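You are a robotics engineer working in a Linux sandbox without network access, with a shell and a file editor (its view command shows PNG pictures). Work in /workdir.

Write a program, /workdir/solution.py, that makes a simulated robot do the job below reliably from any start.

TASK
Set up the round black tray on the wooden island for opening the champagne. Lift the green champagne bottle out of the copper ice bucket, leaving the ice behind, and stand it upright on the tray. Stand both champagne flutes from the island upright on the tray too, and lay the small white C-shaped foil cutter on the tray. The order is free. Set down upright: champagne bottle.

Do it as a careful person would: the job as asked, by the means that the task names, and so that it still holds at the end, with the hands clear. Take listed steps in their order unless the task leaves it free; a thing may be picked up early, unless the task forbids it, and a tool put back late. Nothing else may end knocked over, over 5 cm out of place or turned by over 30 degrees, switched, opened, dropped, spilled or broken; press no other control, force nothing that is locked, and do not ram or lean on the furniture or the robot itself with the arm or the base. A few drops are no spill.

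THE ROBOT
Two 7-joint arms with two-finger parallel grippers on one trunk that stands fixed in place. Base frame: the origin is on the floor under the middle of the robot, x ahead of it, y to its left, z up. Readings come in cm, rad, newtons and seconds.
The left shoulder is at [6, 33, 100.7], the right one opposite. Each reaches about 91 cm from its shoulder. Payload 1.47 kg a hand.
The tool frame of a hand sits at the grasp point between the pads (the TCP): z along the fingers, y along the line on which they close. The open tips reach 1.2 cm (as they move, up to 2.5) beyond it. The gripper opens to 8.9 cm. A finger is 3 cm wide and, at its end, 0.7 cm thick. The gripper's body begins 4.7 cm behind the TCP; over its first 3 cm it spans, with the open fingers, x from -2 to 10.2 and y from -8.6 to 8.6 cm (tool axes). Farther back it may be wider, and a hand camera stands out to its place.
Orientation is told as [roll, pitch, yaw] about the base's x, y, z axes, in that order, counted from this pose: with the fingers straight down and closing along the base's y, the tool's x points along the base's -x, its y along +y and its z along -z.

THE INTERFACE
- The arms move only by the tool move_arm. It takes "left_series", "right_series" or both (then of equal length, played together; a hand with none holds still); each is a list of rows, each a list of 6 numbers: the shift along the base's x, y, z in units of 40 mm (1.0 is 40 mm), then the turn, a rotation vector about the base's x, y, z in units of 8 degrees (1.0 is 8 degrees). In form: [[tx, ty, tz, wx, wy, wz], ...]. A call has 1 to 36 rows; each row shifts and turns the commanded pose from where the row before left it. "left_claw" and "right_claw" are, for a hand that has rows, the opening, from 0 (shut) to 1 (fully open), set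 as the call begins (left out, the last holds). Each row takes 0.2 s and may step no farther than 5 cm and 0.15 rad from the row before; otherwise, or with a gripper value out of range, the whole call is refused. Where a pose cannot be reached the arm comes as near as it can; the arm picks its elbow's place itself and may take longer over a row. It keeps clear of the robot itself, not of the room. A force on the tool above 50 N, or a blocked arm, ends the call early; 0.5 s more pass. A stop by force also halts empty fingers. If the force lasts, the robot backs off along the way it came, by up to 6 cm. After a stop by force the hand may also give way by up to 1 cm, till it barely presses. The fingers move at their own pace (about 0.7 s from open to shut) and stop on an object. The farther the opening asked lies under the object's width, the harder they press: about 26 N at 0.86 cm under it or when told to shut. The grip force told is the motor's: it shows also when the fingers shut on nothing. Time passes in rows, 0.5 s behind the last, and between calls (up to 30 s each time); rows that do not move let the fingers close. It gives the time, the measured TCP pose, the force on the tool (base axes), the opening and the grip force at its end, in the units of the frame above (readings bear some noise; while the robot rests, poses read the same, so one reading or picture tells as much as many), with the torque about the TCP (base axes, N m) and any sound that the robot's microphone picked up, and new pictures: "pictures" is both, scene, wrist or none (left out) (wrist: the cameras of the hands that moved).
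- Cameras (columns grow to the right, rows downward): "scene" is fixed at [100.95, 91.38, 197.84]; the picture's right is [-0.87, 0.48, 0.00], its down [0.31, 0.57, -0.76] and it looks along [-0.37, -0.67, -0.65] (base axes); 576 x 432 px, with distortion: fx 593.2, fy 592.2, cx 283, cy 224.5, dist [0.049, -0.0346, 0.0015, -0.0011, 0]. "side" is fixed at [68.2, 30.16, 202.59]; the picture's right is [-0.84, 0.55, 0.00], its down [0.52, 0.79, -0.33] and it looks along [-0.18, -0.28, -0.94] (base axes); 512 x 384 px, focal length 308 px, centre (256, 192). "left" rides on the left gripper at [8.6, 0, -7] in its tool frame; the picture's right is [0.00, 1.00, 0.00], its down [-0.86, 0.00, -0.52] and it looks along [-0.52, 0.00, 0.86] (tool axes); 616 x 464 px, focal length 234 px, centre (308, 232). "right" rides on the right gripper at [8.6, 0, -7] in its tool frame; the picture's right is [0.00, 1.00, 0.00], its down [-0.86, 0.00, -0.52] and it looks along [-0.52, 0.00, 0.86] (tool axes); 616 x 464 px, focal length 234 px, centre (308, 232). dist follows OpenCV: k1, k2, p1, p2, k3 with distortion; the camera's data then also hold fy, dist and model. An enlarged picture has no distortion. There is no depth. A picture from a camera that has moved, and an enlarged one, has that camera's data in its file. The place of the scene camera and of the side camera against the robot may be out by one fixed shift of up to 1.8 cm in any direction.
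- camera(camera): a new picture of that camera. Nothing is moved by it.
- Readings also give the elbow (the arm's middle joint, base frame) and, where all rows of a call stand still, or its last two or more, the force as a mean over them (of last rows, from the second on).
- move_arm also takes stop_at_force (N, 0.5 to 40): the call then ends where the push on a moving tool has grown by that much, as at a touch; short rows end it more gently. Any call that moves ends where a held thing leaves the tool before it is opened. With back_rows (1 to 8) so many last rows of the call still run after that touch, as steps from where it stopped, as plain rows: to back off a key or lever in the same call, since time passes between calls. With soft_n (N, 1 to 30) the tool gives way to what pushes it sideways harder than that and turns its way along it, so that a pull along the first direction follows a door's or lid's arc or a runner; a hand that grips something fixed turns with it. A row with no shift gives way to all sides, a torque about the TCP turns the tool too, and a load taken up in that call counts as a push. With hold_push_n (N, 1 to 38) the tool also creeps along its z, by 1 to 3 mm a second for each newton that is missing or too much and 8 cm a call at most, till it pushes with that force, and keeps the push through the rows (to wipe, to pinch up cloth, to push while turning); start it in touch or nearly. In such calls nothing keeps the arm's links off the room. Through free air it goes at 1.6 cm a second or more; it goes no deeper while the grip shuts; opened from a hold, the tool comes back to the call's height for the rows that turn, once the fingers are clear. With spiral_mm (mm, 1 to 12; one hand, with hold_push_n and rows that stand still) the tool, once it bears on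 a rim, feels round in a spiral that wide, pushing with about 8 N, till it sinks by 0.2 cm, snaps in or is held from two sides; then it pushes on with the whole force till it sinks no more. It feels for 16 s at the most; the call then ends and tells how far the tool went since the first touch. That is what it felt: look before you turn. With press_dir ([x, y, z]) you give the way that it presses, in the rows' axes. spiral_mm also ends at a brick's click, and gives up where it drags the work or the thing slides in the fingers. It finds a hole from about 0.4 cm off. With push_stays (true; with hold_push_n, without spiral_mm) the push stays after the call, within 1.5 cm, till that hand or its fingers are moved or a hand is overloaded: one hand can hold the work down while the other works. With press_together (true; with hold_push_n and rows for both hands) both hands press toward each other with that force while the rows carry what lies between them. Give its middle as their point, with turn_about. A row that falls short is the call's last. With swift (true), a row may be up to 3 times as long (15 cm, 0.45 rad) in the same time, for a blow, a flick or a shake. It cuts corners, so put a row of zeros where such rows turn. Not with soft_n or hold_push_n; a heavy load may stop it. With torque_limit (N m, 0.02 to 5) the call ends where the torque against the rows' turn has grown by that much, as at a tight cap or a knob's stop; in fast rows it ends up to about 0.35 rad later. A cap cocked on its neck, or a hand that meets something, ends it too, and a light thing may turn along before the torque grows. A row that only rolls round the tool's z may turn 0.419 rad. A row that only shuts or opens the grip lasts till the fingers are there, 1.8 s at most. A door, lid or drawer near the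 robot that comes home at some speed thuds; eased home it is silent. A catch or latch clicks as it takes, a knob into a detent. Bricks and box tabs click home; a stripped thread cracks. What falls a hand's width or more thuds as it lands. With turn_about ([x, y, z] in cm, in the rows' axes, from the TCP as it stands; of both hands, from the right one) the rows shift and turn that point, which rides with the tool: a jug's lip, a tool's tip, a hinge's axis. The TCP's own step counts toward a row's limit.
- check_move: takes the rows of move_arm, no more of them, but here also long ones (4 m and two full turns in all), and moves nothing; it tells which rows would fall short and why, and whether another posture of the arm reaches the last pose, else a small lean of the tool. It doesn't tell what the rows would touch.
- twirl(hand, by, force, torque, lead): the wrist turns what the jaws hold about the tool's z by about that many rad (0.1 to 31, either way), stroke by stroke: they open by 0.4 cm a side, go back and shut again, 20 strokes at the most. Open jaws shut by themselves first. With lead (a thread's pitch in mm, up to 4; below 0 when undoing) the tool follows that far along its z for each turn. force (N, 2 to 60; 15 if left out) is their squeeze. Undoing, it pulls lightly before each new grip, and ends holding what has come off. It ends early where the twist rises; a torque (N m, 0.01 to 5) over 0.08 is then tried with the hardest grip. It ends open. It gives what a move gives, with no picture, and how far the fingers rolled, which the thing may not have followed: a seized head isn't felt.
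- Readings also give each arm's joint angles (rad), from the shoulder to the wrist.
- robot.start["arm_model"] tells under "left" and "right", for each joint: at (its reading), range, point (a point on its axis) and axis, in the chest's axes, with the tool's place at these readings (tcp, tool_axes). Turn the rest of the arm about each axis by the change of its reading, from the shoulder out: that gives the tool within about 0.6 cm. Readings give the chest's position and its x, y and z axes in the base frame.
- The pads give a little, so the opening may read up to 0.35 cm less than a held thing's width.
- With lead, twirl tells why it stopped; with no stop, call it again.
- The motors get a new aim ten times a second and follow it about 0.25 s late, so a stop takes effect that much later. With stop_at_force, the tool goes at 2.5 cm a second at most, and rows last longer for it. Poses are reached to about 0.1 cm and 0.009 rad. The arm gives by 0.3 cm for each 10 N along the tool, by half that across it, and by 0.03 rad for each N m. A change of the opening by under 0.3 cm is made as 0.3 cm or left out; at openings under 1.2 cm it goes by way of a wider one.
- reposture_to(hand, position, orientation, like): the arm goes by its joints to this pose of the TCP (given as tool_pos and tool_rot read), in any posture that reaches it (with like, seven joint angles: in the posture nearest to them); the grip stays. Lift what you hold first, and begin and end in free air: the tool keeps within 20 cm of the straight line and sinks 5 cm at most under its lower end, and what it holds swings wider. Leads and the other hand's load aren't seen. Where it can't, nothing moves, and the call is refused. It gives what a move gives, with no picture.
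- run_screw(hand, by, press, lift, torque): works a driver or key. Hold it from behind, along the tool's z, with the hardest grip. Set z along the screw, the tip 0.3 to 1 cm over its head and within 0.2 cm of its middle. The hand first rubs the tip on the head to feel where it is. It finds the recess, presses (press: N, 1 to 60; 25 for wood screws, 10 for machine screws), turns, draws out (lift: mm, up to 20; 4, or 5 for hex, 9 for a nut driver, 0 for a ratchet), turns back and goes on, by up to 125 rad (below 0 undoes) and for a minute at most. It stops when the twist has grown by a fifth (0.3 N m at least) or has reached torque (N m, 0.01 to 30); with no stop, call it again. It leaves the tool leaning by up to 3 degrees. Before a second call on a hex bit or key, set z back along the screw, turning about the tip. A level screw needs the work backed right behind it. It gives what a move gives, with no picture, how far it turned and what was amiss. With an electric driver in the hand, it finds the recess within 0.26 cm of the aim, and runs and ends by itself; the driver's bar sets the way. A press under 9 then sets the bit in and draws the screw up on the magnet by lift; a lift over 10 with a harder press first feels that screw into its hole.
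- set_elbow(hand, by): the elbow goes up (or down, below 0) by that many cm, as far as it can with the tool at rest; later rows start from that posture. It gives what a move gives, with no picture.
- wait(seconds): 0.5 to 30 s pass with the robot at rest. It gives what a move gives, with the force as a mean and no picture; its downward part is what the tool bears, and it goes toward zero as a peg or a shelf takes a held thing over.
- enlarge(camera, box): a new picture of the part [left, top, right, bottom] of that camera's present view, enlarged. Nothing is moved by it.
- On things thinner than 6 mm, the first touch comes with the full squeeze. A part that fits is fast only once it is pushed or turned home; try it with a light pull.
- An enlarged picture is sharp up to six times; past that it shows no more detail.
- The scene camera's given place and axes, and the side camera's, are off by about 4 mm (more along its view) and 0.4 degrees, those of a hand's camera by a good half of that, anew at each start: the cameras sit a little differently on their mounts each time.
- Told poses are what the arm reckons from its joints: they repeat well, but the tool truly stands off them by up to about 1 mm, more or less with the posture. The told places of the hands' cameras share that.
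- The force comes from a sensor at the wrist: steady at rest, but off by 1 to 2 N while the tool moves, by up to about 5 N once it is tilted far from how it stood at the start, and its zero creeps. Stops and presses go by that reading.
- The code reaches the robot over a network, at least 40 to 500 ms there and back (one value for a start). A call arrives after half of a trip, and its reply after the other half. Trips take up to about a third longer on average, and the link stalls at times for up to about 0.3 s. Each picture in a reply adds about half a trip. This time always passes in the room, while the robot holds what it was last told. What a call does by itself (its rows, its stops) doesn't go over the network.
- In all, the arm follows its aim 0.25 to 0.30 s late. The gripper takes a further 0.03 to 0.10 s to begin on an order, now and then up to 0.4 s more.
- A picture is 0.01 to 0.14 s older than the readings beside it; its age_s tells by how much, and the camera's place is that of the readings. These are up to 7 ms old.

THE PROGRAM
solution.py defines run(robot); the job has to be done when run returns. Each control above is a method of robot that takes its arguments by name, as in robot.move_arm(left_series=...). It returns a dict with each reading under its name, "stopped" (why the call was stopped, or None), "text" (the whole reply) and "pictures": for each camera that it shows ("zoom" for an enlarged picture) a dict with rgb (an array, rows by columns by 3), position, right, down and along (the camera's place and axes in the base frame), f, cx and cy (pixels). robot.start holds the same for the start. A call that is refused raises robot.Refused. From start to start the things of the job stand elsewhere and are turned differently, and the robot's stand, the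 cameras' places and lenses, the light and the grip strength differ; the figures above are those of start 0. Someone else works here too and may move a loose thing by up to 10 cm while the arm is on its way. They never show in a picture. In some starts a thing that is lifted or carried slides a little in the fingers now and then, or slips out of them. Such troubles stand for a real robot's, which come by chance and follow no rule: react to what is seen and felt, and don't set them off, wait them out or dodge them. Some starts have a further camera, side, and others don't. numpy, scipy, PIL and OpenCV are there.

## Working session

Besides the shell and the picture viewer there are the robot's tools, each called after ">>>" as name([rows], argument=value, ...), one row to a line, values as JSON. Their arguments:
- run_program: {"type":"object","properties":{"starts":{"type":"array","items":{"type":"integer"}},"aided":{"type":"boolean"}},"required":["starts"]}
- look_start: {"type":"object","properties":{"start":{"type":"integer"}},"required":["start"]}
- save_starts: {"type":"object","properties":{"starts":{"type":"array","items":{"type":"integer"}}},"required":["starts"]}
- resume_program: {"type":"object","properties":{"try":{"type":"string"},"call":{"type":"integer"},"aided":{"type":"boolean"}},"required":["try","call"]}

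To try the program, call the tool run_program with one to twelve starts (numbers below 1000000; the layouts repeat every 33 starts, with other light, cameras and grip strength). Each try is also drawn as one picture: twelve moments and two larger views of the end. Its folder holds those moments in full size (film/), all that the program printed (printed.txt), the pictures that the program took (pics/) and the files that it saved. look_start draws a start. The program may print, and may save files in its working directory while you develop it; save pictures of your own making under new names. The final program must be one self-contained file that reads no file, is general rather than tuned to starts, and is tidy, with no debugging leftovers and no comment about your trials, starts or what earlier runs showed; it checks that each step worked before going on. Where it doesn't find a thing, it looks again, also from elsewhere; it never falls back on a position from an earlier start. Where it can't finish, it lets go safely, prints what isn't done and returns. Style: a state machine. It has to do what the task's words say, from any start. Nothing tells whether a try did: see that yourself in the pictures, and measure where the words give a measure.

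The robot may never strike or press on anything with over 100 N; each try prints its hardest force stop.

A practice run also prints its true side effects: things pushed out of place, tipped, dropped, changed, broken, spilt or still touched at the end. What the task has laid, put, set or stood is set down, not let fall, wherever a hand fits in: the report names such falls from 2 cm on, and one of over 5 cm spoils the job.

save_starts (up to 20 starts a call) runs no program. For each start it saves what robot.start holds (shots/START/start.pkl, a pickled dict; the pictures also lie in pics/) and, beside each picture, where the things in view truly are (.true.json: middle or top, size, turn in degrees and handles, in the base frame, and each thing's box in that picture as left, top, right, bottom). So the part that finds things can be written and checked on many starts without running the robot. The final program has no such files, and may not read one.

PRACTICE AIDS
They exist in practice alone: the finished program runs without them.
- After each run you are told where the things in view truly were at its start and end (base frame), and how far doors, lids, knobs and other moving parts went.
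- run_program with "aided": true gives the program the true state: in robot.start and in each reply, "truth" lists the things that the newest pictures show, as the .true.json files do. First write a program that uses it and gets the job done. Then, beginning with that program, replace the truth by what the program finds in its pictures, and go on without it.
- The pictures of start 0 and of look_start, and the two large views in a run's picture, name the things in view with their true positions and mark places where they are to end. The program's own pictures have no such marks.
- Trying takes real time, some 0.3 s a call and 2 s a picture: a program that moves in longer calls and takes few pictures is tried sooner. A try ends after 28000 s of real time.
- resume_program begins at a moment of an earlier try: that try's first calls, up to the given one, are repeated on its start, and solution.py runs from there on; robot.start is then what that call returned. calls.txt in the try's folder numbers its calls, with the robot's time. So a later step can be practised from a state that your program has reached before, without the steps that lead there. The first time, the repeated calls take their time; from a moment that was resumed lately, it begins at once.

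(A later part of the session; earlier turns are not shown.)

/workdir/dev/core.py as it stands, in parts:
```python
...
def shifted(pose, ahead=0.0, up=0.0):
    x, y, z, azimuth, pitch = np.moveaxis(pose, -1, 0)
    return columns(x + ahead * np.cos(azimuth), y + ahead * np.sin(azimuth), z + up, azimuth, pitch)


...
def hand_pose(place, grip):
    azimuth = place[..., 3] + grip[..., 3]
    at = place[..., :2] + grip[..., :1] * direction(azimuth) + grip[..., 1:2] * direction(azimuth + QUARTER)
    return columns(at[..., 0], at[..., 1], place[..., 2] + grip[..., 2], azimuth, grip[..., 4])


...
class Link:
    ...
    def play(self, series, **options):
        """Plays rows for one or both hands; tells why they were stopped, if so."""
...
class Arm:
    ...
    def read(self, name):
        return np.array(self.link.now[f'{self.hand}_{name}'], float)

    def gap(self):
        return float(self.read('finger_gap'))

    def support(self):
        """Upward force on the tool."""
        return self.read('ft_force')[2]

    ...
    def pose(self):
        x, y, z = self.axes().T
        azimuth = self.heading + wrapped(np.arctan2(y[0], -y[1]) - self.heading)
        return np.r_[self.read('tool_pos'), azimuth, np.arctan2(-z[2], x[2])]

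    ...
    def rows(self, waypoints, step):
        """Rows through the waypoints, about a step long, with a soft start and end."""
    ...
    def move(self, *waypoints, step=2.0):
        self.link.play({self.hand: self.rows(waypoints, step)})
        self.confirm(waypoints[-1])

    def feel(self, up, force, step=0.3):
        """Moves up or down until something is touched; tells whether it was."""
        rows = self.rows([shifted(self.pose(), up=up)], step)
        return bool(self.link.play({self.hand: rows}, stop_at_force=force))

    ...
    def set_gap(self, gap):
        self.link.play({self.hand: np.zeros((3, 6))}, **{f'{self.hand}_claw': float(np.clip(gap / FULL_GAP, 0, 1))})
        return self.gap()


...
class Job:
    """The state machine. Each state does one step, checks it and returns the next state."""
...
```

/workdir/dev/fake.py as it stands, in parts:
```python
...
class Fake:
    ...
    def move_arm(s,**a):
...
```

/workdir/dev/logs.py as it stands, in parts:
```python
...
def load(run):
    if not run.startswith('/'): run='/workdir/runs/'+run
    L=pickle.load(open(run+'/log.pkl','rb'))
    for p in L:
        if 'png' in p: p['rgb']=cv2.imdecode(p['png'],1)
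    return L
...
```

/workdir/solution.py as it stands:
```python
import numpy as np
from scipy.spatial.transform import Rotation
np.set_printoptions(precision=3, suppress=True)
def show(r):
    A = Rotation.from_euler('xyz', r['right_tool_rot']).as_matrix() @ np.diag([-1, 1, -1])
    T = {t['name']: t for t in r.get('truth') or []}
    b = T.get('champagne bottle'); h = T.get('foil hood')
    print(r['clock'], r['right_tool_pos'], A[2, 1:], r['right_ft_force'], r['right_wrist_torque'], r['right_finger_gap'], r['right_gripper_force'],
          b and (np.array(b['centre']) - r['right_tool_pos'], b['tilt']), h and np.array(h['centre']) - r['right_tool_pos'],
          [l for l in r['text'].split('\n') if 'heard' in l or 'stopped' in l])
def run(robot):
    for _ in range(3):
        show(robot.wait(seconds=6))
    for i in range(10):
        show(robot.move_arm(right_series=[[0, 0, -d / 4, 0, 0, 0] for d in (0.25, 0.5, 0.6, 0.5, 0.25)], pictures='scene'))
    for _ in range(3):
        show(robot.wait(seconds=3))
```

```bash
cd /workdir && echo ---010; sed -n 1,40p runs/010_start23/debug.txt | cut -c1-230; echo ---009_7; sed -n 8,22p runs/009_start7/debug.txt | cut -c1-230; echo ---011; ls runs/011_start7; cat runs/011_start7/printed.txt | cut -c1-230 | head -30
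```

```text
---010
---009_7
  plan bottle [ 51.82 -38.92 122.36  -0.28   0.2 ] cost 0.4 room 6.6 stretch 28.5
  elbow off [-1.95  9.63 -3.59]
  elbow now [ 5.35 -6.36  1.51] [ 0.71 -0.45  0.2   1.52 -0.79  1.78  1.1 ] None
  travel room 6.0 hazard 0.2 [ 38.42 -25.43 134.17  -0.43   0.53  40.79 -30.93 129.27  -0.35   0.37] [ 43.17 -36.43 124.36  -0.28   0.2 ]
  [bottle standoff] t=18.2 r p=[43.12, -36.43, 124.25] F=[-1.6, 0.3, -0.2] T=[-0.01, -0.12, 0.04] gap=8.88 g=0.0 q=[ 0.71 -1.22 -0.36  2.64 -1.53  0.88  1.23] 
  [bottle around] t=20.4 r p=[51.82, -38.91, 122.39] F=[-1.8, 0.8, -0.5] T=[-0.04, -0.17, -0.02] gap=8.88 g=0.0 q=[ 0.81 -0.96 -0.63  2.48 -1.83  0.73  1.42] 
  [bottle grip] t=22.4 r p=[51.79, -38.94, 122.42] F=[-2.0, 0.8, -0.3] T=[-0.03, -0.18, -0.02] gap=3.48 g=27.7 q=[ 0.81 -0.96 -0.63  2.48 -1.83  0.73  1.42] 
  [bottle lift] t=26.8 r p=[51.77, -38.86, 139.36] F=[-2.0, 0.3, -13.1] T=[-0.13, -0.08, 0.05] gap=3.48 g=27.7 q=[ 0.93 -0.83 -0.5   2.03 -1.41  0.88  1.  ] ['heard: pop, thud, thud']
  INHAND bottle lift [ 0.53  0.46 -5.36] tilt 3
LOST bottle bottle lift [{'name': 'champagne bottle', 'centre': [52.3, -38.4, 124.0], 'size': [8.8, 8.8, 30.0], 'yaw': 93.0, 'tilt': 3, 'foot_top_z': [108.7, 139.3]}, {'name': 'round tray', 'centre': [64.0, 0.0, 89.2], 'size': [35
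  [bottle lost] t=29.4 r p=[51.88, -38.9, 139.33] F=[-1.7, 0.3, -0.2] T=[-0.01, -0.12, 0.04] gap=8.88 g=0.1 q=[ 0.93 -0.83 -0.51  2.03 -1.42  0.87  1.01] ['heard: thud']
LOST2 [{'name': 'champagne bottle', 'centre': [54.4, -33.2, 111.1], 'size': [8.8, 8.8, 30.0], 'yaw': 87.0, 'tilt': 23, 'foot_top_z': [95.2, 127.0]}, {'name': 'round tray', 'centre': [64.0, 0.0, 89.2], 'size': [35.0, 35.0, 2.4], 'y
  [bottle lost] t=31.7 r p=[43.13, -36.41, 141.32] F=[-1.7, 0.4, 0.2] T=[0.01, -0.08, 0.02] gap=8.88 g=0.1 q=[ 0.87 -0.98 -0.27  2.11 -1.31  1.07  0.95] 
MOVED bottle lost bottle [ 52.1 -39.   97. ] [ 54.4 -33.2  95.2] tilt 23
  plan bottle [ 54.12 -33.11 120.56  -0.3    0.2 ] cost 0.5 room 4.8 stretch 30.0
---011
calls.txt
film.png
log.pkl
printed.txt
solution.py
shut t=23.8 z=122.85 gap=3.41 g=28.2 F=[-2.4, 0.4, -0.3] 
loose t=24.8 z=122.85 gap=3.67 g=0.1 F=[-2.0, 0.4, -0.3] 
hood t=27.7 z=123.63 gap=3.67 g=0.2 F=[-2.6, 0.5, -2.0] ['stopped in row 11 (right hand): the forc'] h=26.63 tilt=0
shut t=29.3 z=123.63 gap=3.29 g=28.2 F=[-2.8, 0.1, -0.3] 
lift t=30.7 z=124.29 gap=3.29 g=27.6 F=[-2.5, 0.8, -13.9]  h=26.49 tilt=0
lift t=32.9 z=125.66 gap=3.29 g=27.6 F=[-1.3, 0.5, -13.1]  h=26.66 tilt=0
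lift t=34.3 z=126.63 gap=3.29 g=27.8 F=[-1.8, 0.8, -12.8]  h=26.63 tilt=1
lift t=35.7 z=127.6 gap=3.29 g=28.0 F=[-1.8, 0.6, -13.3]  h=26.70 tilt=0
lift t=39.5 z=132.6 gap=3.29 g=28.3 F=[-1.9, 0.4, -13.2]  h=26.70 tilt=0
lift t=43.2 z=137.68 gap=3.29 g=28.2 F=[-1.5, 0.6, -13.1]  h=26.68 tilt=0
lower t=46.6 z=125.52 gap=3.29 g=27.8 F=[-2.2, 0.5, -13.1]  h=26.72 tilt=0
touch t=50.0 z=123.68 gap=3.29 g=27.6 F=[-1.5, 0.6, -8.6] ['stopped in row 13 (right hand): the forc'] h=26.68 tilt=0
press t=51.6 z=123.67 gap=3.29 g=27.7 F=[-1.6, 1.7, 1.0] 
loose t=53.7 z=123.66 gap=3.77 g=0.0 F=[-1.5, -0.1, -2.7] 
sink t=55.9 z=122.39 gap=3.77 g=0.0 F=[-2.2, 0.5, -0.1]  h=25.39 tilt=0
open t=57.5 z=122.37 gap=8.83 g=0.0 F=[-2.0, 0.4, -0.4]  h=25.37 tilt=0sed: can't read runs/010_start23/debug.txt: No such file or directory
```

```bash
cd /workdir && for d in runs/012* runs/013* runs/014*; do echo "$d $(grep -h 'HANGS flute' $d/debug.txt | awk '{printf "%s ", $5}') | $(grep -A4 'STATE bottle grasp' $d/debug.txt | grep -o 'g=[0-9.]*' | head -1) | $(cat $d/printed.txt | cut -c1-200)"; done; python3 - <<'EOF'
import json,glob
f=glob.glob('/workdir/shots/15/**/*.true.json',recursive=True)
print(f)
for t in json.load(open(f[0])):
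    if isinstance(t,dict) and t['name'] in('champagne bottle','foil hood'): print(t)
EOF
```

```text
runs/012_start0 -0.04 0.07 0.18 0.11 0.08 0.11 -0.06 0.20 0.15 0.22  | g=26.2 | ['The tray is set up.'] 
runs/012_start23 0.05 0.04 -0.03 0.02 0.03 -0.19 0.03 -0.04 -0.04 -0.03  | g=20.1 | ['The tray is set up.'] 
runs/012_start3 1.55 0.01 0.10 0.01 0.39 0.55 1.95 -0.01 0.02 -0.01 -0.10  | g=28.0 | ['The tray is set up.'] flute put_back; flute put_back
runs/013_start1 0.01 -0.03 -0.02 0.13 0.12 0.03 0.12 0.08 -0.05 0.05 0.10 -0.02  | g=20.5 | ['The tray is set up.'] 
runs/013_start10 1.67 -0.01 1.50 -0.14 2.16 0.01 1.70 -0.01 0.04 0.15 0.20 0.08 0.13 0.15 0.10 0.11 0.16  | g=27.5 | ['The tray is set up.'] flute put_back; flute put_back; flute put_back; flute put_back
runs/013_start11 1.24 1.19 1.28 1.29 1.28 1.27 1.19 -0.14 -0.00 -0.11 -0.11 -0.12  | g=27.9 | ['The tray is set up.'] cutter grasp->release; moved@cutter release; cutter put_back; moved@cutter release
runs/013_start12 0.01 -0.00 0.00 -0.01 -0.00 0.00 0.18 0.02 0.03 0.18 0.08  | g=27.7 | ['The tray is set up.'] 
runs/013_start13 0.14 0.04 0.04 0.05 -0.00 0.09 0.11 -0.01 0.12 0.13 0.07  | g=27.6 | ['Trouble in survey: the left hand fell short', 'Trouble in survey: the left hand fell short', 'Trouble in survey: the left hand fell short', 'The tray is set up.'] flute recover; flute recover; flute
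runs/013_start2 0.05 -0.00 -0.10 0.01 -0.06 0.02 0.09 0.02 0.03 0.02  | g=28.0 | ['The tray is set up.'] moved@cutter close_in; cutter close_in->choose
runs/013_start4 -0.03 0.04 0.22 2.49 0.05 0.16 0.05 0.04 0.00 0.20 0.14 0.17  | g=28.2 | ['The tray is set up.'] flute put_back
runs/013_start5 -0.08 0.12 0.13 -0.03 -0.17 0.04 0.01 0.08 -0.02 0.26 0.12 0.03  | g=22.6 | ['The tray is set up.'] cutter close_in->choose; moved@cutter approach
runs/013_start6 0.03 0.08 0.19 2.86 -0.11 -0.06 -0.20 -0.13 0.26 0.16 0.13 0.05  | g=23.7 | ['The tray is set up.'] flute put_back
runs/013_start7 -0.04 0.16 0.11 -0.01 0.10 -0.11 -0.02 -0.03 -0.03  | g=28.2 | ['The tray is set up.'] 
runs/013_start8 1.07 1.63 0.15 0.12 0.06 0.11 0.12 -0.01 -0.10 0.01 -0.08 -0.01  | g=28.0 | ['Trouble in survey: the left hand fell short', 'Trouble in survey: the left hand fell short', 'Trouble in survey: the left hand fell short', 'The tray is set up.'] flute put_back; flute recover; flut
runs/013_start9 0.09 0.08 0.05 0.10 0.04 0.09 0.01 0.06 0.11 0.07 0.08  | g=28.0 | ['The tray is set up.'] 
runs/014_start13 0.03 -0.04 0.07 0.02 -0.19 0.04 0.09 0.08 0.18 0.08 0.07  | g=28.3 | ['Trouble in choose: it found no way there; nothing moved', 'The tray is set up.'] bottle recover; unwound right
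runs/014_start15 0.05 0.01 -0.00 0.11 0.10 0.19 -0.04 -0.03 0.02 0.03 -0.06  | g=27.9 | ['The tray is set up.'] bottle set_down: pop
runs/014_start20 0.05 -0.18 0.00 -0.09 -0.10 0.15 0.08 0.10 0.15 0.10  | g=27.7 | ['The tray is set up.'] 
runs/014_start22 -0.01 -0.08 -0.03 -0.04 0.06 -0.17 -0.08 -0.04 -0.17 0.03 0.04  | g=25.6 | ['The tray is set up.'] 
runs/014_start30 0.10 1.66 -0.05 0.04 -0.10 0.10 1.21 1.16 1.13 1.16  | g=27.8 | ['The tray is set up.'] cutter put_back; flute put_back
runs/014_start8 -0.05 0.12 0.07 0.41 0.36 0.30 0.31 1.76 0.01 0.06 -0.01 0.01  | g=27.8 | ['The tray is set up.'] cutter put_back; flute put_back
['/workdir/shots/15/pics/000_side.true.json', '/workdir/shots/15/pics/000_scene.true.json', '/workdir/shots/15/pics/000_right.true.json', '/workdir/shots/15/pics/000_left.true.json']
```

```bash
cd /workdir && ls runs/010_start23; cat runs/010_start23/printed.txt | cut -c1-200; cat runs/010_start23/solution.py | tail -50; for d in runs/00[3-9]*; do echo "$d: $(grep -h 'bottle' $d/debug.txt $d/printed.txt 2>/dev/null | grep -h 'INHAND\|bottle grip' | cut -c1-150 | sed 's/q=.*//; s/T=\[[^]]*\]//; s/F=\[[^]]*\]//' | head -6 | tr '\n' '|')"; done
```

```text
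calls.txt
film.png
printed.txt
solution.py
26 3.47 19.8 [0.1, -0.4, 0.4] | lift .8: rose 0.0 3.32 [0.9, -0.7, -9.8]
25 3.53 20.1 [0.8, -0.5, 0.7] | lift .8: rose 0.0 3.47 [0.7, -0.6, -11.1]
24 3.63 19.9 [1.2, 0.6, 0.5] | lift .8: rose 0.0 3.6 [0.7, -0.4, -11.2]
23 3.81 19.6 [0.6, 0.0, 0.4] | lift .8: rose 0.0 3.75 [0.5, -0.6, -11.0]
22 4.25 20.0 [0.5, -0.5, 0.3] | lift .8: rose 0.0 3.84 [0.2, -0.3, -6.0]
21.2 5.24 20.2 [1.3, -0.3, 0.4] | lift .8: rose 0.0 4.84 [1.2, -0.4, -4.7]
import sys; sys.path.insert(0,'/workdir/dev')
from base import *
def run(robot):
    h=H(robot); show=h.show; h.show=lambda *a:None
    P,Q=h.pose('right'); az=np.arctan2(Q[1,2],Q[0,2])
    def bottle():
        h.keep(robot.camera(camera='right')); return h.find('champagne bottle')[0]
    b=bottle(); c=np.array(b['centre']); z0=b['foot_top_z'][0]
    R=toolR(az,0.05)
    for z in (26,25,24,23,22,21.2):
        h.go('right',np.r_[c[:2],z0+z]-0.3*R[:,2],R,step=1.5)
        h.grip('right',0.0); print(z,h.r['right_finger_gap'],h.r['right_gripper_force'],h.r['right_ft_force'],end=' | ')
        h.go('right',h.pose('right')[0]+[0,0,0.8],R,step=0.3); b=bottle()
        print('lift .8: rose %.1f'%(b['foot_top_z'][0]-z0),h.r['right_finger_gap'],h.r['right_ft_force'])
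        h.go('right',np.r_[c[:2],z0+z]-0.3*R[:,2],R,step=0.3)
        h.grip('right',0.8)
        b=bottle(); c=np.array(b['centre'])
runs/003_start0: 
runs/004_start0: 
runs/005_start0: 
runs/006_start0: 
runs/007_start12:   [bottle grip] t=24.6 r p=[56.87, -43.96, 122.35]   gap=3.51 g=27.6 |  INHAND bottle lift [ 0.42 -0.05 -0.33] tilt 1|  INHAND bottle carry [ 0.36  0.25 -0.56] tilt 2|
runs/007_start23:   [bottle grip] t=23.9 r p=[36.88, -48.96, 122.42]   gap=3.56 g=19.8 |  INHAND bottle lift [ 0.38  0.07 -1.06] tilt 1|  INHAND bottle carry [ 0.26  0.14 -1.1 ] tilt 1|
runs/008_start11:   [bottle grip] t=22.1 r p=[36.79, -58.94, 122.39]   gap=3.56 g=27.9 |  INHAND bottle lift [ 0.36 -0.24 -0.61] tilt 1|  INHAND bottle carry [ 0.43 -0.32 -1.11] tilt 1|
runs/008_start23:   [bottle grip] t=20.2 r p=[36.86, -48.75, 122.4]   gap=3.56 g=19.5 |  INHAND bottle lift [ 0.31 -0.14 -1.27] tilt 1|  INHAND bottle carry [ 0.27  0.01 -1.25] tilt 1|
runs/008_start4:   [bottle grip] t=25.9 r p=[56.85, -38.9, 122.39]   gap=3.56 g=27.6 |  INHAND bottle lift [ 0.34 -0.03 -0.19] tilt 0|  INHAND bottle carry [ 0.22  0.24 -0.24] tilt 0|
runs/009_start1:   [bottle grip] t=25.2 r p=[56.73, -38.93, 122.45]   gap=3.6 g=20.0 |  INHAND bottle lift [ 0.35  0.15 -1.29] tilt 1|  INHAND bottle carry [-0.68 -0.17 -1.81] tilt 5|
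runs/009_start10:   [bottle grip] t=20.9 r p=[51.73, -44.03, 122.39]   gap=3.61 g=28.3 |  INHAND bottle lift [ 0.39 -0.04 -0.19] tilt 0|  INHAND bottle carry [ 0.17  0.3  -0.32] tilt 1|
runs/009_start13:   [bottle grip] t=27.4 r p=[61.68, -33.99, 122.45]   gap=3.6 g=27.7 |  INHAND bottle lift [ 0.53 -0.02 -0.17] tilt 0|  INHAND bottle carry [ 0.3   0.02 -0.21] tilt 0|
runs/009_start16:   [bottle grip] t=25.1 r p=[52.79, -37.76, 123.81]   gap=2.27 g=0.1 |  INHAND bottle lift [  0.75   0.01 -17.02] tilt 0|  [bottle grip] t=43.5 r p=[57.27, -38.84, 122.44]   gap=3.56 g=28.0 |  INHAND bottle lift [ 0.46  0.03 -0.23] tilt 1|  INHAND bottle carry [ 0.24  0.21 -0.28] tilt 0|
runs/009_start2:   [bottle grip] t=25.6 r p=[56.78, -38.97, 122.47]   gap=3.55 g=28.3 |  INHAND bottle lift [ 0.56  0.   -1.23] tilt 2|  INHAND bottle carry [ 0.11  0.18 -1.28] tilt 1|
runs/009_start27:   [bottle grip] t=23.2 r p=[46.69, -29.12, 128.41]   gap=2.28 g=0.0 |  INHAND bottle lift [  0.33  -0.03 -17.15] tilt 0|  [bottle grip] t=39.1 r p=[56.86, -34.02, 122.35]   gap=3.6 g=26.6 |  INHAND bottle lift [ 0.25  0.09 -0.08] tilt 1|  INHAND bottle carry [ 0.07  0.01 -0.64] tilt 0|
runs/009_start28:   [bottle grip] t=23.5 r p=[51.82, -43.84, 122.43]   gap=3.57 g=28.1 |  INHAND bottle lift [ 0.38 -0.21 -0.5 ] tilt 1|  INHAND bottle carry [ 0.41  0.26 -0.55] tilt 1|
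runs/009_start3:   [bottle grip] t=22.1 r p=[56.73, -43.88, 122.41]   gap=3.51 g=27.8 |  INHAND bottle lift [ 0.49 -0.12 -0.3 ] tilt 1|  INHAND bottle carry [ 0.39  0.24 -0.79] tilt 1|
runs/009_start30:   [bottle grip] t=25.1 r p=[41.31, -28.35, 134.68]   gap=2.28 g=0.1 |  INHAND bottle lift [ 20.76  -5.7  -12.22] tilt 0|  [bottle grip] t=44.5 r p=[23.05, -18.87, 126.74]   gap=2.23 g=0.1 |  INHAND bottle lift [ 39.05 -15.13  -4.44] tilt 0|  [bottle grip] t=54.7 r p=[23.42, -17.9, 126.95]   gap=2.28 g=0.0 |  INHAND bottle lift [ 38.68 -16.1   -4.65] tilt 0|
runs/009_start31:   [bottle grip] t=21.8 r p=[61.79, -43.85, 122.37]   gap=3.51 g=28.2 |  INHAND bottle lift [ 0.52 -0.17 -0.68] tilt 2|  INHAND bottle carry [ 0.43  0.2  -1.46] tilt 2|
runs/009_start5:   [bottle grip] t=26.9 r p=[56.73, -43.89, 122.43]   gap=3.52 g=23.3 |  INHAND bottle lift [ 0.61 -0.08 -1.25] tilt 2|  INHAND bottle carry [ 0.02  0.28 -1.22] tilt 2|
runs/009_start7:   [bottle grip] t=22.4 r p=[51.79, -38.94, 122.42]   gap=3.48 g=27.7 |  INHAND bottle lift [ 0.53  0.46 -5.36] tilt 3|  [bottle grip] t=45.8 r p=[55.44, -33.97, 120.3]   gap=2.28 g=0.1 |  INHAND bottle lift [  1.71  -1.58 -17.01] tilt 20|
```

```bash
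cd /workdir && python3 - <<'EOF'
import json,glob
d=json.load(open('/workdir/shots/15/pics/000_scene.true.json'))
print(type(d), d.keys() if isinstance(d,dict) else len(d))
L = d if isinstance(d,list) else [v for v in d.values() if isinstance(v,list)][0]
for t in L:
    if t['name'] in('champagne bottle','foil hood','copper ice bucket'): print(t)
EOF
ls runs/014_start15/pics | head -40
```

```text
<class 'dict'> dict_keys(['time_s', 'things'])
{'name': 'champagne bottle', 'centre': [42.1, -54.0, 112.0], 'size': [8.8, 8.8, 30.0], 'yaw': 90.0, 'tilt': 0, 'foot_top_z': [97.0, 127.0], 'box': [174, 107, 208, 167]}
{'name': 'foil hood', 'centre': [42.6, -53.9, 127.3], 'size': [4.0, 4.8, 4.3], 'yaw': 90.0, 'tilt': 0, 'foot_top_z': [125.1, 129.4], 'box': [169, 90, 185, 110]}
{'name': 'copper ice bucket', 'centre': [42.2, -54.3, 99.3], 'size': [26.1, 22.4, 22.5], 'yaw': 86.0, 'tilt': 0, 'foot_top_z': [88.0, 110.5], 'box': [153, 121, 224, 205]}
000_left.json
000_left.png
000_right.json
000_right.png
000_scene.json
000_scene.png
000_side.json
000_side.png
004_left.json
004_left.png
005_right.json
005_right.png
007_left.json
007_left.png
008_right.json
008_right.png
011_left.json
011_left.png
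012_right.json
012_right.png
016_right.json
016_right.png
019_right.json
019_right.png
021_right.json
021_right.png
024_right.json
024_right.png
026_right.json
026_right.png
029_right.json
029_right.png
031_right.json
031_right.png
032_right.json
032_right.png
035_right.json
035_right.png
037_right.json
037_right.png
```

```bash
cd /workdir && cat > solution.py <<'EOF'
import numpy as np
from scipy.spatial.transform import Rotation
np.set_printoptions(precision=3, suppress=True)
def show(r):
    print(r['clock'], r['right_tool_pos'], r['right_ft_force'], r['right_wrist_torque'], r['right_finger_gap'], r['right_gripper_force'], r['right_joint angles'],
          [l[:110] for l in r['text'].split('\n') if 'heard' in l or 'stopped' in l])
def run(robot):
    z = robot.start['right_tool_pos'][2]
    for i in range(8):
        n = int((z - 120) / 0.4)
        if n < 2: break
        r = robot.move_arm(right_series=[[0, 0, -0.1, 0, 0, 0]] * min(n, 36), stop_at_force=1.5)
        show(r); z = r['right_tool_pos'][2]
    for _ in range(2):
        show(robot.wait(seconds=2))
EOF
```

```text
(no output)
```

>>> resume_program(try="014_start15", call=48)

```text
start 15: the program ran to its end; ended at 100 s after 4 calls; force stops 0; side effects: champagne is still touched; champagne foil is still touched; picture: runs/019_start15/film.png
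truly, at the start (base frame, cm): champagne bottle middle [42.1, -54.0, 112.0], turned 90.0 degrees; round tray middle [54.0, -15.0, 89.2], turned 90.0 degrees; foil cutter middle [33.7, 8.6, 88.6], turned 50.0 degrees; champagne flute middle [64.3, 22.7, 102.3], turned -133.0 degrees; champagne flute middle [78.9, 16.9, 102.3], turned -40.0 degrees; right bucket ring handle middle [43.0, -42.2, 103.3], turned to 0.1 degrees (shut 0.0, open 150.0); foil hood middle [42.6, -53.9, 127.3], turned 90.0 degrees; foil cutter jaw middle [35.7, 6.4, 88.6], turned to -0.0 degrees (shut 0.0, open 22.0); ice cube middle [41.0, -47.8, 94.8], turned -169.0 degrees; ice cube middle [37.9, -50.1, 94.8], turned -169.0 degrees; ice cube middle [45.4, -48.7, 94.4], turned 155.0 degrees; copper ice bucket middle [42.2, -54.3, 99.3], turned 86.0 degrees
truly, at the end (base frame, cm): champagne bottle middle [49.0, -23.7, 108.7], turned 106.0 degrees; round tray middle [54.0, -15.0, 89.2], turned 90.0 degrees; foil cutter middle [33.7, 8.6, 88.6], turned 50.0 degrees; champagne flute middle [64.3, 22.7, 102.3], turned -133.0 degrees; champagne flute middle [78.9, 16.9, 102.3], turned -40.0 degrees; foil hood middle [49.3, -23.5, 123.9], turned 106.0 degrees; right bucket ring handle middle [43.0, -42.2, 103.3], turned to 0.1 degrees (shut 0.0, open 150.0); ice cube middle [41.0, -47.8, 94.8], turned -169.0 degrees; ice cube middle [45.4, -48.7, 94.4], turned 155.0 degrees; ice cube middle [37.8, -50.1, 94.8], turned -169.0 degrees; copper ice bucket middle [42.2, -54.3, 99.3], turned 86.0 degrees; ice cube middle [40.1, -53.3, 94.8], turned -170.0 degrees; ice cube middle [44.0, -55.1, 94.8], turned -174.0 degrees; ice cube middle [48.2, -55.5, 93.7], turned 80.0 degrees; ice cube middle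 [43.8, -52.4, 90.5], turned 127.0 degrees; ice cube middle [36.0, -54.1, 93.6], turned 99.0 degrees
truly, parts that move: right bucket ring handle turns from 0 (shut) to 150 (open) degrees: 0.1 at the start, 0.1 to 0.1 on the way, 0.1 at the end; foil cutter jaw turns from 0 (shut) to 22 (open) degrees: -0 at the start, -0 to -0 on the way, -0 at the end
89.9 [48.92, -23.87, 126.2] [0.3, -0.1, -12.9] [-0.05, 0.01, -0.02] 3.4 28.3 [-0.689, -1.058, 0.592, 2.567, -0.904, -0.14, 1.41] []
94.5 [48.91, -23.81, 120.2] [0.4, 0.0, -12.8] [-0.03, 0.04, -0.04] 3.4 27.6 [-0.876, -1.236, 0.737, 2.697, -0.885, -0.339, 1.573] []
97.4 [48.91, -23.81, 120.2] [0.5, 0.1, -12.9] [-0.03, 0.02, -0.05] 3.4 28.3 [-0.876, -1.234, 0.737, 2.697, -0.885, -0.339, 1.573] []
100.3 [48.91, -23.81, 120.2] [0.2, 0.2, -13.1] [-0.03, -0.01, -0.05] 3.4 27.7 [-0.876, -1.234, 0.737, 2.697, -0.885, -0.339, 1.573] []
```

```bash
cd /workdir && cat > dev/exp4.py <<'EOF'


def _heard(r):
    return [l[:60] for l in r['text'].split('\n') if 'heard' in l]
def _grasp(self):
    arm = self.arm
    zero = arm.support()
    arm.set_gap(0.0); g = float(arm.read('gripper_force'))
    arm.set_gap(arm.gap() + 0.3)
    arm.feel(2.8, 3.0, step=0.15)
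    out = []
    for i in range(6):
        self.link.play({'right': np.array([[0, 0, 0.04, 0, 0, 0]] + [[0] * 6] * 3)})
        out.append('%.1f%s' % (zero - arm.support(), '!' if _heard(self.link.now) else ''))
        if _heard(self.link.now): break
    else:
        self.link.now = self.link.robot.wait(seconds=4)
        out.append('w%.1f%s' % (zero - arm.support(), '!' if _heard(self.link.now) else ''))
        if not _heard(self.link.now):
            arm.set_gap(0.0)
            arm.move(shifted(arm.pose(), up=6), step=0.5)
            out.append('up%s' % ('!' if _heard(self.link.now) else ''))
            for a in (0.5, 1, 2, 3, 4.5):
                self.link.play({'right': np.array([[0, 0, s * a / 4, 0, 0, 0] for s in (1, -1, 1, -1, 1, -1, 0)])})
                out.append('b%.1f%s' % (a, '!' if _heard(self.link.now) else ''))
                if _heard(self.link.now): break
    print('g', g, ' '.join(out), arm.gap())
Job.grasp = _grasp
EOF
cat dev/core.py dev/exp4.py > solution.py
```

```text
(no output)
```

>>> run_program(starts=[15,7,23,1,3,10], aided=true)

```text
start 15: the program ran to its end; ended at 66 s after 37 calls; force stops 0; side effects: harm booked: foil torn (champagne, law fizz: 0 to 1); champagne foil came off; champagne cage is still touched; picture: runs/020_start15/film.png
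truly, at the start (base frame, cm): champagne bottle middle [42.1, -54.0, 112.0], turned 90.0 degrees; round tray middle [54.0, -15.0, 89.2], turned 90.0 degrees; foil cutter middle [33.7, 8.6, 88.6], turned 50.0 degrees; champagne flute middle [64.3, 22.7, 102.3], turned -133.0 degrees; champagne flute middle [78.9, 16.9, 102.3], turned -40.0 degrees; right bucket ring handle middle [43.0, -42.2, 103.3], turned to 0.1 degrees (shut 0.0, open 150.0); foil hood middle [42.6, -53.9, 127.3], turned 90.0 degrees; foil cutter jaw middle [35.7, 6.4, 88.6], turned to -0.0 degrees (shut 0.0, open 22.0); ice cube middle [41.0, -47.8, 94.8], turned -169.0 degrees; ice cube middle [37.9, -50.1, 94.8], turned -169.0 degrees; ice cube middle [45.4, -48.7, 94.4], turned 155.0 degrees; copper ice bucket middle [42.2, -54.3, 99.3], turned 86.0 degrees
truly, at the end (base frame, cm): champagne bottle middle [42.2, -53.4, 112.1], turned 90.0 degrees; round tray middle [54.0, -15.0, 89.2], turned 90.0 degrees; foil cutter middle [33.7, 8.6, 88.6], turned 50.0 degrees; champagne flute middle [64.3, 22.7, 102.3], turned -133.0 degrees; champagne flute middle [78.9, 16.9, 102.3], turned -40.0 degrees; foil hood middle [42.5, -53.9, 128.3], turned 90.0 degrees; wire cork cage middle [42.1, -53.8, 127.4], turned 90.0 degrees; right bucket ring handle middle [43.0, -42.2, 103.3], turned to 0.1 degrees (shut 0.0, open 150.0); copper ice bucket middle [42.2, -54.3, 99.3], turned 86.0 degrees; ice cube middle [37.9, -50.1, 94.8], turned -168.0 degrees; ice cube middle [41.0, -47.8, 94.8], turned -168.0 degrees; ice cube middle [37.0, -57.7, 94.8], turned -169.0 degrees; ice cube middle [45.4, -48.7, 94.4], turned 155.0 degrees; ice cube middle [48.2, -55.5, 93.7], turned 80.0 degrees; ice cube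 middle [36.0, -54.1, 93.6], turned 99.0 degrees; ice cube middle [43.8, -52.4, 90.5], turned 127.0 degrees
truly, parts that move: right bucket ring handle turns from 0 (shut) to 150 (open) degrees: 0.1 at the start, 0.1 to 0.1 on the way, 0.1 at the end; foil cutter jaw turns from 0 (shut) to 22 (open) degrees: -0 at the start, -0 to -0 on the way, -0 at the end
g 28.1 7.0 10.8 10.9 12.0 0.4! 3.84

start 7: the program ran to its end; ended at 45 s after 29 calls; force stops 0; side effects: harm booked: foil torn (champagne, law fizz: 0 to 1); champagne is still touched; champagne foil is still touched; champagne cage stem is still touched; picture: runs/020_start7/film.png
truly, at the start (base frame, cm): champagne bottle middle [52.1, -39.0, 112.0], turned 90.0 degrees; round tray middle [64.0, 0.0, 89.2], turned 90.0 degrees; foil cutter middle [42.9, 29.6, 88.6], turned -84.0 degrees; champagne flute middle [57.4, 25.8, 102.3], turned 113.0 degrees; champagne flute middle [77.2, 31.5, 102.3], turned 141.0 degrees; right bucket ring handle middle [53.1, -27.2, 103.3], turned to 0.1 degrees (shut 0.0, open 150.0); foil hood middle [52.6, -38.9, 127.3], turned 90.0 degrees; foil cutter jaw middle [39.9, 29.7, 88.5], turned to -0.0 degrees (shut 0.0, open 22.0)
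truly, at the end (base frame, cm): champagne bottle middle [51.9, -38.6, 112.1], turned 88.0 degrees; round tray middle [64.0, 0.0, 89.2], turned 90.0 degrees; foil cutter middle [42.9, 29.6, 88.6], turned -84.0 degrees; champagne flute middle [57.4, 25.8, 102.3], turned 113.0 degrees; champagne flute middle [77.2, 31.5, 102.3], turned 141.0 degrees; foil hood middle [52.5, -39.2, 127.6], turned 86.0 degrees; right bucket ring handle middle [53.1, -27.2, 103.3], turned to 0.1 degrees (shut 0.0, open 150.0); copper ice bucket middle [52.2, -39.3, 99.3], turned 86.0 degrees; ice cube middle [56.0, -44.5, 93.7], turned -55.0 degrees; ice cube middle [46.0, -39.1, 93.6], turned 99.0 degrees; fringed hand towel middle [76.2, -34.3, 89.3], its own corners [[86.3, -50.5, 88.2], [85.8, -50.5, 88.6], [84.9, -49.7, 89.4], [85.0, -49.8, 89.8]], 15% lying open
truly, parts that move: right bucket ring handle turns from 0 (shut) to 150 (open) degrees: 0.1 at the start, 0.1 to 0.1 on the way, 0.1 at the end; foil cutter jaw turns from 0 (shut) to 22 (open) degrees: -0 at the start, -0 to -0 on the way, -0 at the end; left bucket ring handle turns from 0 (shut) to 150 (open) degrees: -0.1 at the start, -0.1 to -0.1 on the way, -0.1 at the end
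g 27.6 3.3 9.4 10.7 11.4 9.8! 3.84

start 23: the program ran to its end; ended at 75 s after 46 calls; force stops 0; side effects: harm booked: foil torn (champagne, law fizz: 0 to 1); champagne foil is still touched; champagne cage is still touched; picture: runs/020_start23/film.png
truly, at the start (base frame, cm): champagne bottle middle [37.1, -49.0, 112.0], turned 90.0 degrees; round tray middle [49.0, -10.0, 89.2], turned 90.0 degrees; foil cutter middle [27.4, -2.4, 88.6], turned 79.0 degrees; champagne flute middle [32.7, 17.8, 102.3], turned -158.0 degrees; champagne flute middle [75.2, 14.4, 102.3], turned 67.0 degrees; right bucket ring handle middle [38.1, -37.2, 103.3], turned to 0.1 degrees (shut 0.0, open 150.0); foil hood middle [37.6, -48.9, 127.3], turned 90.0 degrees; foil cutter jaw middle [30.3, -3.4, 88.6], turned to -0.0 degrees (shut 0.0, open 22.0); ice cube middle [32.9, -45.1, 94.8], turned -168.0 degrees; copper ice bucket middle [37.2, -49.3, 99.3], turned 86.0 degrees; ice cube middle [31.0, -49.1, 93.6], turned 99.0 degrees
truly, at the end (base frame, cm): champagne bottle middle [37.3, -49.0, 117.3], turned 94.0 degrees; round tray middle [49.0, -10.0, 89.2], turned 90.0 degrees; foil cutter middle [27.4, -2.4, 88.6], turned 79.0 degrees; champagne flute middle [32.7, 17.8, 102.3], turned -158.0 degrees; champagne flute middle [75.2, 14.4, 102.3], turned 67.0 degrees; wire cage stem middle [37.1, -47.0, 131.2], turned to 0.0 degrees (shut 0.0, open 90.0); wire cage loop middle [37.1, -47.0, 132.2], turned to 0.0 degrees (shut 0.0, open 1080.0); wire cork cage middle [37.2, -48.9, 132.7], turned 94.0 degrees; foil hood middle [37.6, -48.7, 134.2], turned 101.0 degrees; right bucket ring handle middle [38.1, -37.2, 103.3], turned to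 0.1 degrees (shut 0.0, open 150.0); copper ice bucket middle [37.2, -49.3, 99.3], turned 86.0 degrees; ice cube middle [32.9, -45.1, 94.8], turned -169.0 degrees; ice cube middle [37.4, -55.7, 94.9], turned 125.0 degrees; ice cube middle [31.0, -49.1, 93.6], turned 99.0 degrees; ice cube middle [41.0, -54.6, 93.7], turned -55.0 degrees
truly, parts that move: right bucket ring handle turns from 0 (shut) to 150 (open) degrees: 0.1 at the start, 0.1 to 0.1 on the way, 0.1 at the end; foil cutter jaw turns from 0 (shut) to 22 (open) degrees: -0 at the start, -0 to -0 on the way, -0 at the end; wire cage stem turns from 0 (shut) to 90 (open) degrees: 0 at the start, 0 to 0 on the way, 0 at the end; wire cage loop turns from 0 (shut) to 1080 (open) degrees: 0 at the start, 0 to 0 on the way, 0 at the end
g 20.0 6.8 9.7 12.1 12.7 12.8 12.9 w12.8 up b0.5 b1.0 b2.0! 3.35

start 1: the program ran to its end; ended at 72 s after 37 calls; force stops 0; side effects: harm booked: foil torn (champagne, law fizz: 0 to 1); champagne is still touched; champagne foil is still touched; champagne cage is still touched; picture: runs/020_start1/film.png
truly, at the start (base frame, cm): champagne bottle middle [57.0, -39.0, 112.0], turned 90.0 degrees; round tray middle [69.0, 0.0, 89.2], turned 90.0 degrees; foil cutter middle [54.5, 24.0, 88.6], turned -65.0 degrees; champagne flute middle [54.7, 41.0, 102.3], turned 3.0 degrees; champagne flute middle [87.6, 37.7, 102.3], turned 33.0 degrees; right bucket ring handle middle [58.0, -27.2, 103.3], turned to 0.1 degrees (shut 0.0, open 150.0); foil hood middle [57.6, -38.9, 127.3], turned 90.0 degrees; foil cutter jaw middle [51.6, 23.1, 88.6], turned to -0.0 degrees (shut 0.0, open 22.0); ice cube middle [56.0, -32.8, 94.8], turned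 -169.0 degrees; copper ice bucket middle [57.2, -39.3, 99.3], turned 86.0 degrees; ice cube middle [60.4, -33.7, 94.4], turned 155.0 degrees
truly, at the end (base frame, cm): champagne bottle middle [57.5, -38.8, 118.8], turned 92.0 degrees; round tray middle [69.0, 0.0, 89.2], turned 90.0 degrees; foil cutter middle [54.5, 24.0, 88.6], turned -65.0 degrees; champagne flute middle [54.7, 41.0, 102.3], turned 3.0 degrees; champagne flute middle [87.6, 37.7, 102.3], turned 33.0 degrees; foil hood middle [57.5, -38.6, 134.2], turned 96.0 degrees; right bucket ring handle middle [58.0, -27.2, 103.3], turned to 0.1 degrees (shut 0.0, open 150.0); left bucket ring handle middle [56.3, -51.5, 103.3], turned to -0.1 degrees (shut 0.0, open 150.0); copper ice bucket middle [57.2, -39.3, 99.3], turned 86.0 degrees; ice cube middle [59.0, -40.1, 94.8], turned -174.0 degrees; ice cube middle [55.5, -41.8, 94.8], turned -170.0 degrees; ice cube middle [56.1, -32.8, 94.8], turned -168.0 degrees; ice cube middle [52.1, -42.7, 94.8], turned -170.0 degrees; ice cube middle [57.2, -45.5, 94.8], turned 125.0 degrees; ice cube middle [60.4, -33.7, 94.4], turned 155.0 degrees; ice cube middle [63.2, -40.5, 93.7], turned 80.0 degrees
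truly, parts that move: right bucket ring handle turns from 0 (shut) to 150 (open) degrees: 0.1 at the start, 0.1 to 0.1 on the way, 0.1 at the end; foil cutter jaw turns from 0 (shut) to 22 (open) degrees: -0 at the start, -0 to -0 on the way, -0 at the end; left bucket ring handle turns from 0 (shut) to 150 (open) degrees: -0.1 at the start, -0.1 to -0.1 on the way, -0.1 at the end
g 19.0 6.5 10.1 12.9 12.9 13.0 13.0 w12.9 up b0.5 b1.0 b2.0 b3.0! 3.37

start 3: the program ran to its end; ended at 78 s after 44 calls; force stops 0; side effects: champagne foil tipped; harm booked: foil torn (champagne, law fizz: 0 to 1); champagne foil was pushed out of place; champagne foil came off; champagne foil is still touched; champagne was dropped, not set down; picture: runs/020_start3/film.png
truly, at the start (base frame, cm): champagne bottle middle [57.0, -44.0, 112.0], turned 90.0 degrees; round tray middle [69.0, -5.0, 89.2], turned 90.0 degrees; foil cutter middle [60.8, 31.2, 88.6], turned -84.0 degrees; champagne flute middle [59.2, 21.2, 102.3], turned -85.0 degrees; champagne flute middle [76.0, 25.8, 102.3], turned -118.0 degrees; right bucket ring handle middle [58.0, -32.2, 103.3], turned to 0.1 degrees (shut 0.0, open 150.0); foil hood middle [57.6, -43.9, 127.3], turned 90.0 degrees; ice cube middle [56.0, -37.8, 94.8], turned -169.0 degrees; copper ice bucket middle [57.2, -44.3, 99.3], turned 86.0 degrees; foil cutter jaw middle [57.8, 31.3, 88.6], turned to -0.0 degrees (shut 0.0, open 22.0); ice cube middle [51.0, -44.1, 93.6], turned 99.0 degrees; ice cube middle [60.4, -38.7, 94.4], turned 155.0 degrees
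truly, at the end (base frame, cm): champagne bottle middle [56.8, -43.3, 112.0], turned 77.0 degrees; round tray middle [69.0, -5.0, 89.2], turned 90.0 degrees; foil cutter middle [60.8, 31.2, 88.6], turned -84.0 degrees; champagne flute middle [59.2, 21.2, 102.3], turned -85.0 degrees; champagne flute middle [76.0, 25.8, 102.3], turned -118.0 degrees; wire cork cage middle [56.9, -43.3, 127.3], turned 77.0 degrees; champagne cork middle [56.9, -43.3, 126.8], turned 77.0 degrees; foil hood middle [50.6, -43.5, 136.6], turned 63.0 degrees; right bucket ring handle middle [58.0, -32.2, 103.3], turned to 0.1 degrees (shut 0.0, open 150.0); left bucket ring handle middle [56.3, -56.5, 103.3], turned to -0.1 degrees (shut 0.0, open 150.0); copper ice bucket middle [57.2, -44.3, 99.3], turned 86.0 degrees; ice cube middle [55.7, -47.7, 94.8], turned -165.0 degrees; ice cube middle [56.2, -38.1, 94.8], turned -170.0 degrees; ice cube middle [52.0, -47.7, 94.8], turned -168.0 degrees; ice cube middle [60.5, -39.0, 94.4], turned 158.0 degrees; ice cube middle [50.9, -44.2, 93.6], turned 100.0 degrees
truly, parts that move: right bucket ring handle turns from 0 (shut) to 150 (open) degrees: 0.1 at the start, 0.1 to 0.1 on the way, 0.1 at the end; foil cutter jaw turns from 0 (shut) to 22 (open) degrees: -0 at the start, -0 to -0 on the way, -0 at the end; left bucket ring handle turns from 0 (shut) to 150 (open) degrees: -0.1 at the start, -0.1 to -0.1 on the way, -0.1 at the end
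g 28.0 5.3 11.1 10.0 12.4 12.9 13.2 w13.2 up! b0.5 b1.0 b2.0 b3.0 b4.5 0.0

start 10: the program ran to its end; ended at 74 s after 42 calls; force stops 0; side effects: champagne is still touched; champagne foil is still touched; picture: runs/020_start10/film.png
truly, at the start (base frame, cm): champagne bottle middle [52.1, -44.0, 112.0], turned 90.0 degrees; round tray middle [64.0, -5.0, 89.2], turned 90.0 degrees; foil cutter middle [56.4, 21.7, 88.6], turned 137.0 degrees; champagne flute middle [57.3, 31.7, 102.3], turned -129.0 degrees; champagne flute middle [89.8, 16.4, 102.3], turned -109.0 degrees; right bucket ring handle middle [53.0, -32.2, 103.3], turned to 0.1 degrees (shut 0.0, open 150.0); foil hood middle [52.6, -43.9, 127.3], turned 90.0 degrees; ice cube middle [51.0, -37.8, 94.8], turned -169.0 degrees; ice cube middle [47.9, -40.1, 94.8], turned -169.0 degrees; copper ice bucket middle [52.2, -44.3, 99.3], turned 86.0 degrees; ice cube middle [55.4, -38.7, 94.4], turned 155.0 degrees; ice cube middle [46.0, -44.1, 93.6], turned 99.0 degrees; foil cutter jaw middle [58.7, 23.6, 88.6], turned to -0.0 degrees (shut 0.0, open 22.0)
truly, at the end (base frame, cm): champagne bottle middle [51.5, -43.9, 119.0], turned 90.0 degrees; round tray middle [64.0, -5.0, 89.2], turned 90.0 degrees; foil cutter middle [56.4, 21.7, 88.6], turned 137.0 degrees; champagne flute middle [57.3, 31.7, 102.3], turned -129.0 degrees; champagne flute middle [89.8, 16.4, 102.3], turned -109.0 degrees; foil hood middle [52.7, -44.0, 134.3], turned 90.0 degrees; right bucket ring handle middle [53.0, -32.2, 103.3], turned to 0.1 degrees (shut 0.0, open 150.0); copper ice bucket middle [52.2, -44.3, 99.3], turned 86.0 degrees; ice cube middle [47.9, -40.1, 94.8],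 turned -168.0 degrees; ice cube middle [52.2, -50.5, 94.8], turned 125.0 degrees; ice cube middle [51.0, -37.8, 94.8], turned -169.0 degrees; ice cube middle [55.4, -38.7, 94.4], turned 155.0 degrees; ice cube middle [58.2, -45.5, 93.7], turned 80.0 degrees; ice cube middle [56.0, -49.6, 93.7], turned -55.0 degrees; ice cube middle [46.0, -44.1, 93.6], turned 99.0 degrees; ice cube middle [53.8, -42.4, 90.5], turned 127.0 degrees
truly, parts that move: right bucket ring handle turns from 0 (shut) to 150 (open) degrees: 0.1 at the start, 0.1 to 0.1 on the way, 0.1 at the end; foil cutter jaw turns from 0 (shut) to 22 (open) degrees: -0 at the start, -0 to -0 on the way, -0 at the end; left bucket ring handle turns from 0 (shut) to 150 (open) degrees: -0.1 at the start, -0.1 to -0.1 on the way, -0.1 at the end
g 28.4 5.9 10.1 10.3 10.7 11.5 12.5 w12.6 up b0.5 b1.0 b2.0 b3.0 b4.5 3.31
```

```bash
cd /workdir && cat > dev/exp5.py <<'EOF'


def _heard(r):
    return [l[:60] for l in r['text'].split('\n') if 'heard' in l]
def _grasp(self):
    arm = self.arm
    place = self.thing.place.copy()
    def still(n=3):
        self.link.play({'right': np.zeros((n, 6))}); return arm.support()
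    def test(name, depth, height, pitch, pry=0.0, side=0.0):
        grip = np.array([depth * np.cos(pitch), side, height - depth * np.sin(pitch), self.grip[3], pitch])
        arm.move(hand_pose(place, grip), step=1.0)
        zero = still()
        g0 = arm.set_gap(0.0); f = float(arm.read('gripper_force'))
        out = ''
        if pry:
            self.link.play({'right': arm.rows([shifted(arm.pose(), up=-pry)], 0.2)})
            out += 'pry %.1f gap %.2f | ' % (still() - zero, arm.gap())
        start = arm.pose()
        for k in range(3):
            self.link.play({'right': np.array([[0, 0, 0.03 * (1.6 if pry and k == 0 else 1), 0, 0, 0]] * 3 + [[0] * 6] * 3)})
            out += '%.1f (%.2f) ' % (zero - arm.support(), arm.gap())
        print(name, 'gap', g0, 'g', f, out, _heard(self.link.now))
        if zero - arm.support() > 12.3:
            arm.feel(-1.2, 9.0, 0.15)
        arm.set_gap(7.0)
    test('plain', 0, 24, 0)
    test('tips', -1.5, 24, 0)
    test('deep', 1.3, 24, 0)
    test('deeper', 2.3, 24, 0)
    test('pry', 0, 25.5, 0, pry=2.0)
    test('pitch.3', 0, 24, 0.3)
    test('pitch.6', 0, 23.5, 0.6)
    test('tip pitch.6', -1.5, 24, 0.6)
    test('tip pitch.9', -1.5, 24, 0.9)
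Job.grasp = _grasp
EOF
cat dev/core.py dev/exp5.py > solution.py
```

```text
(no output)
```

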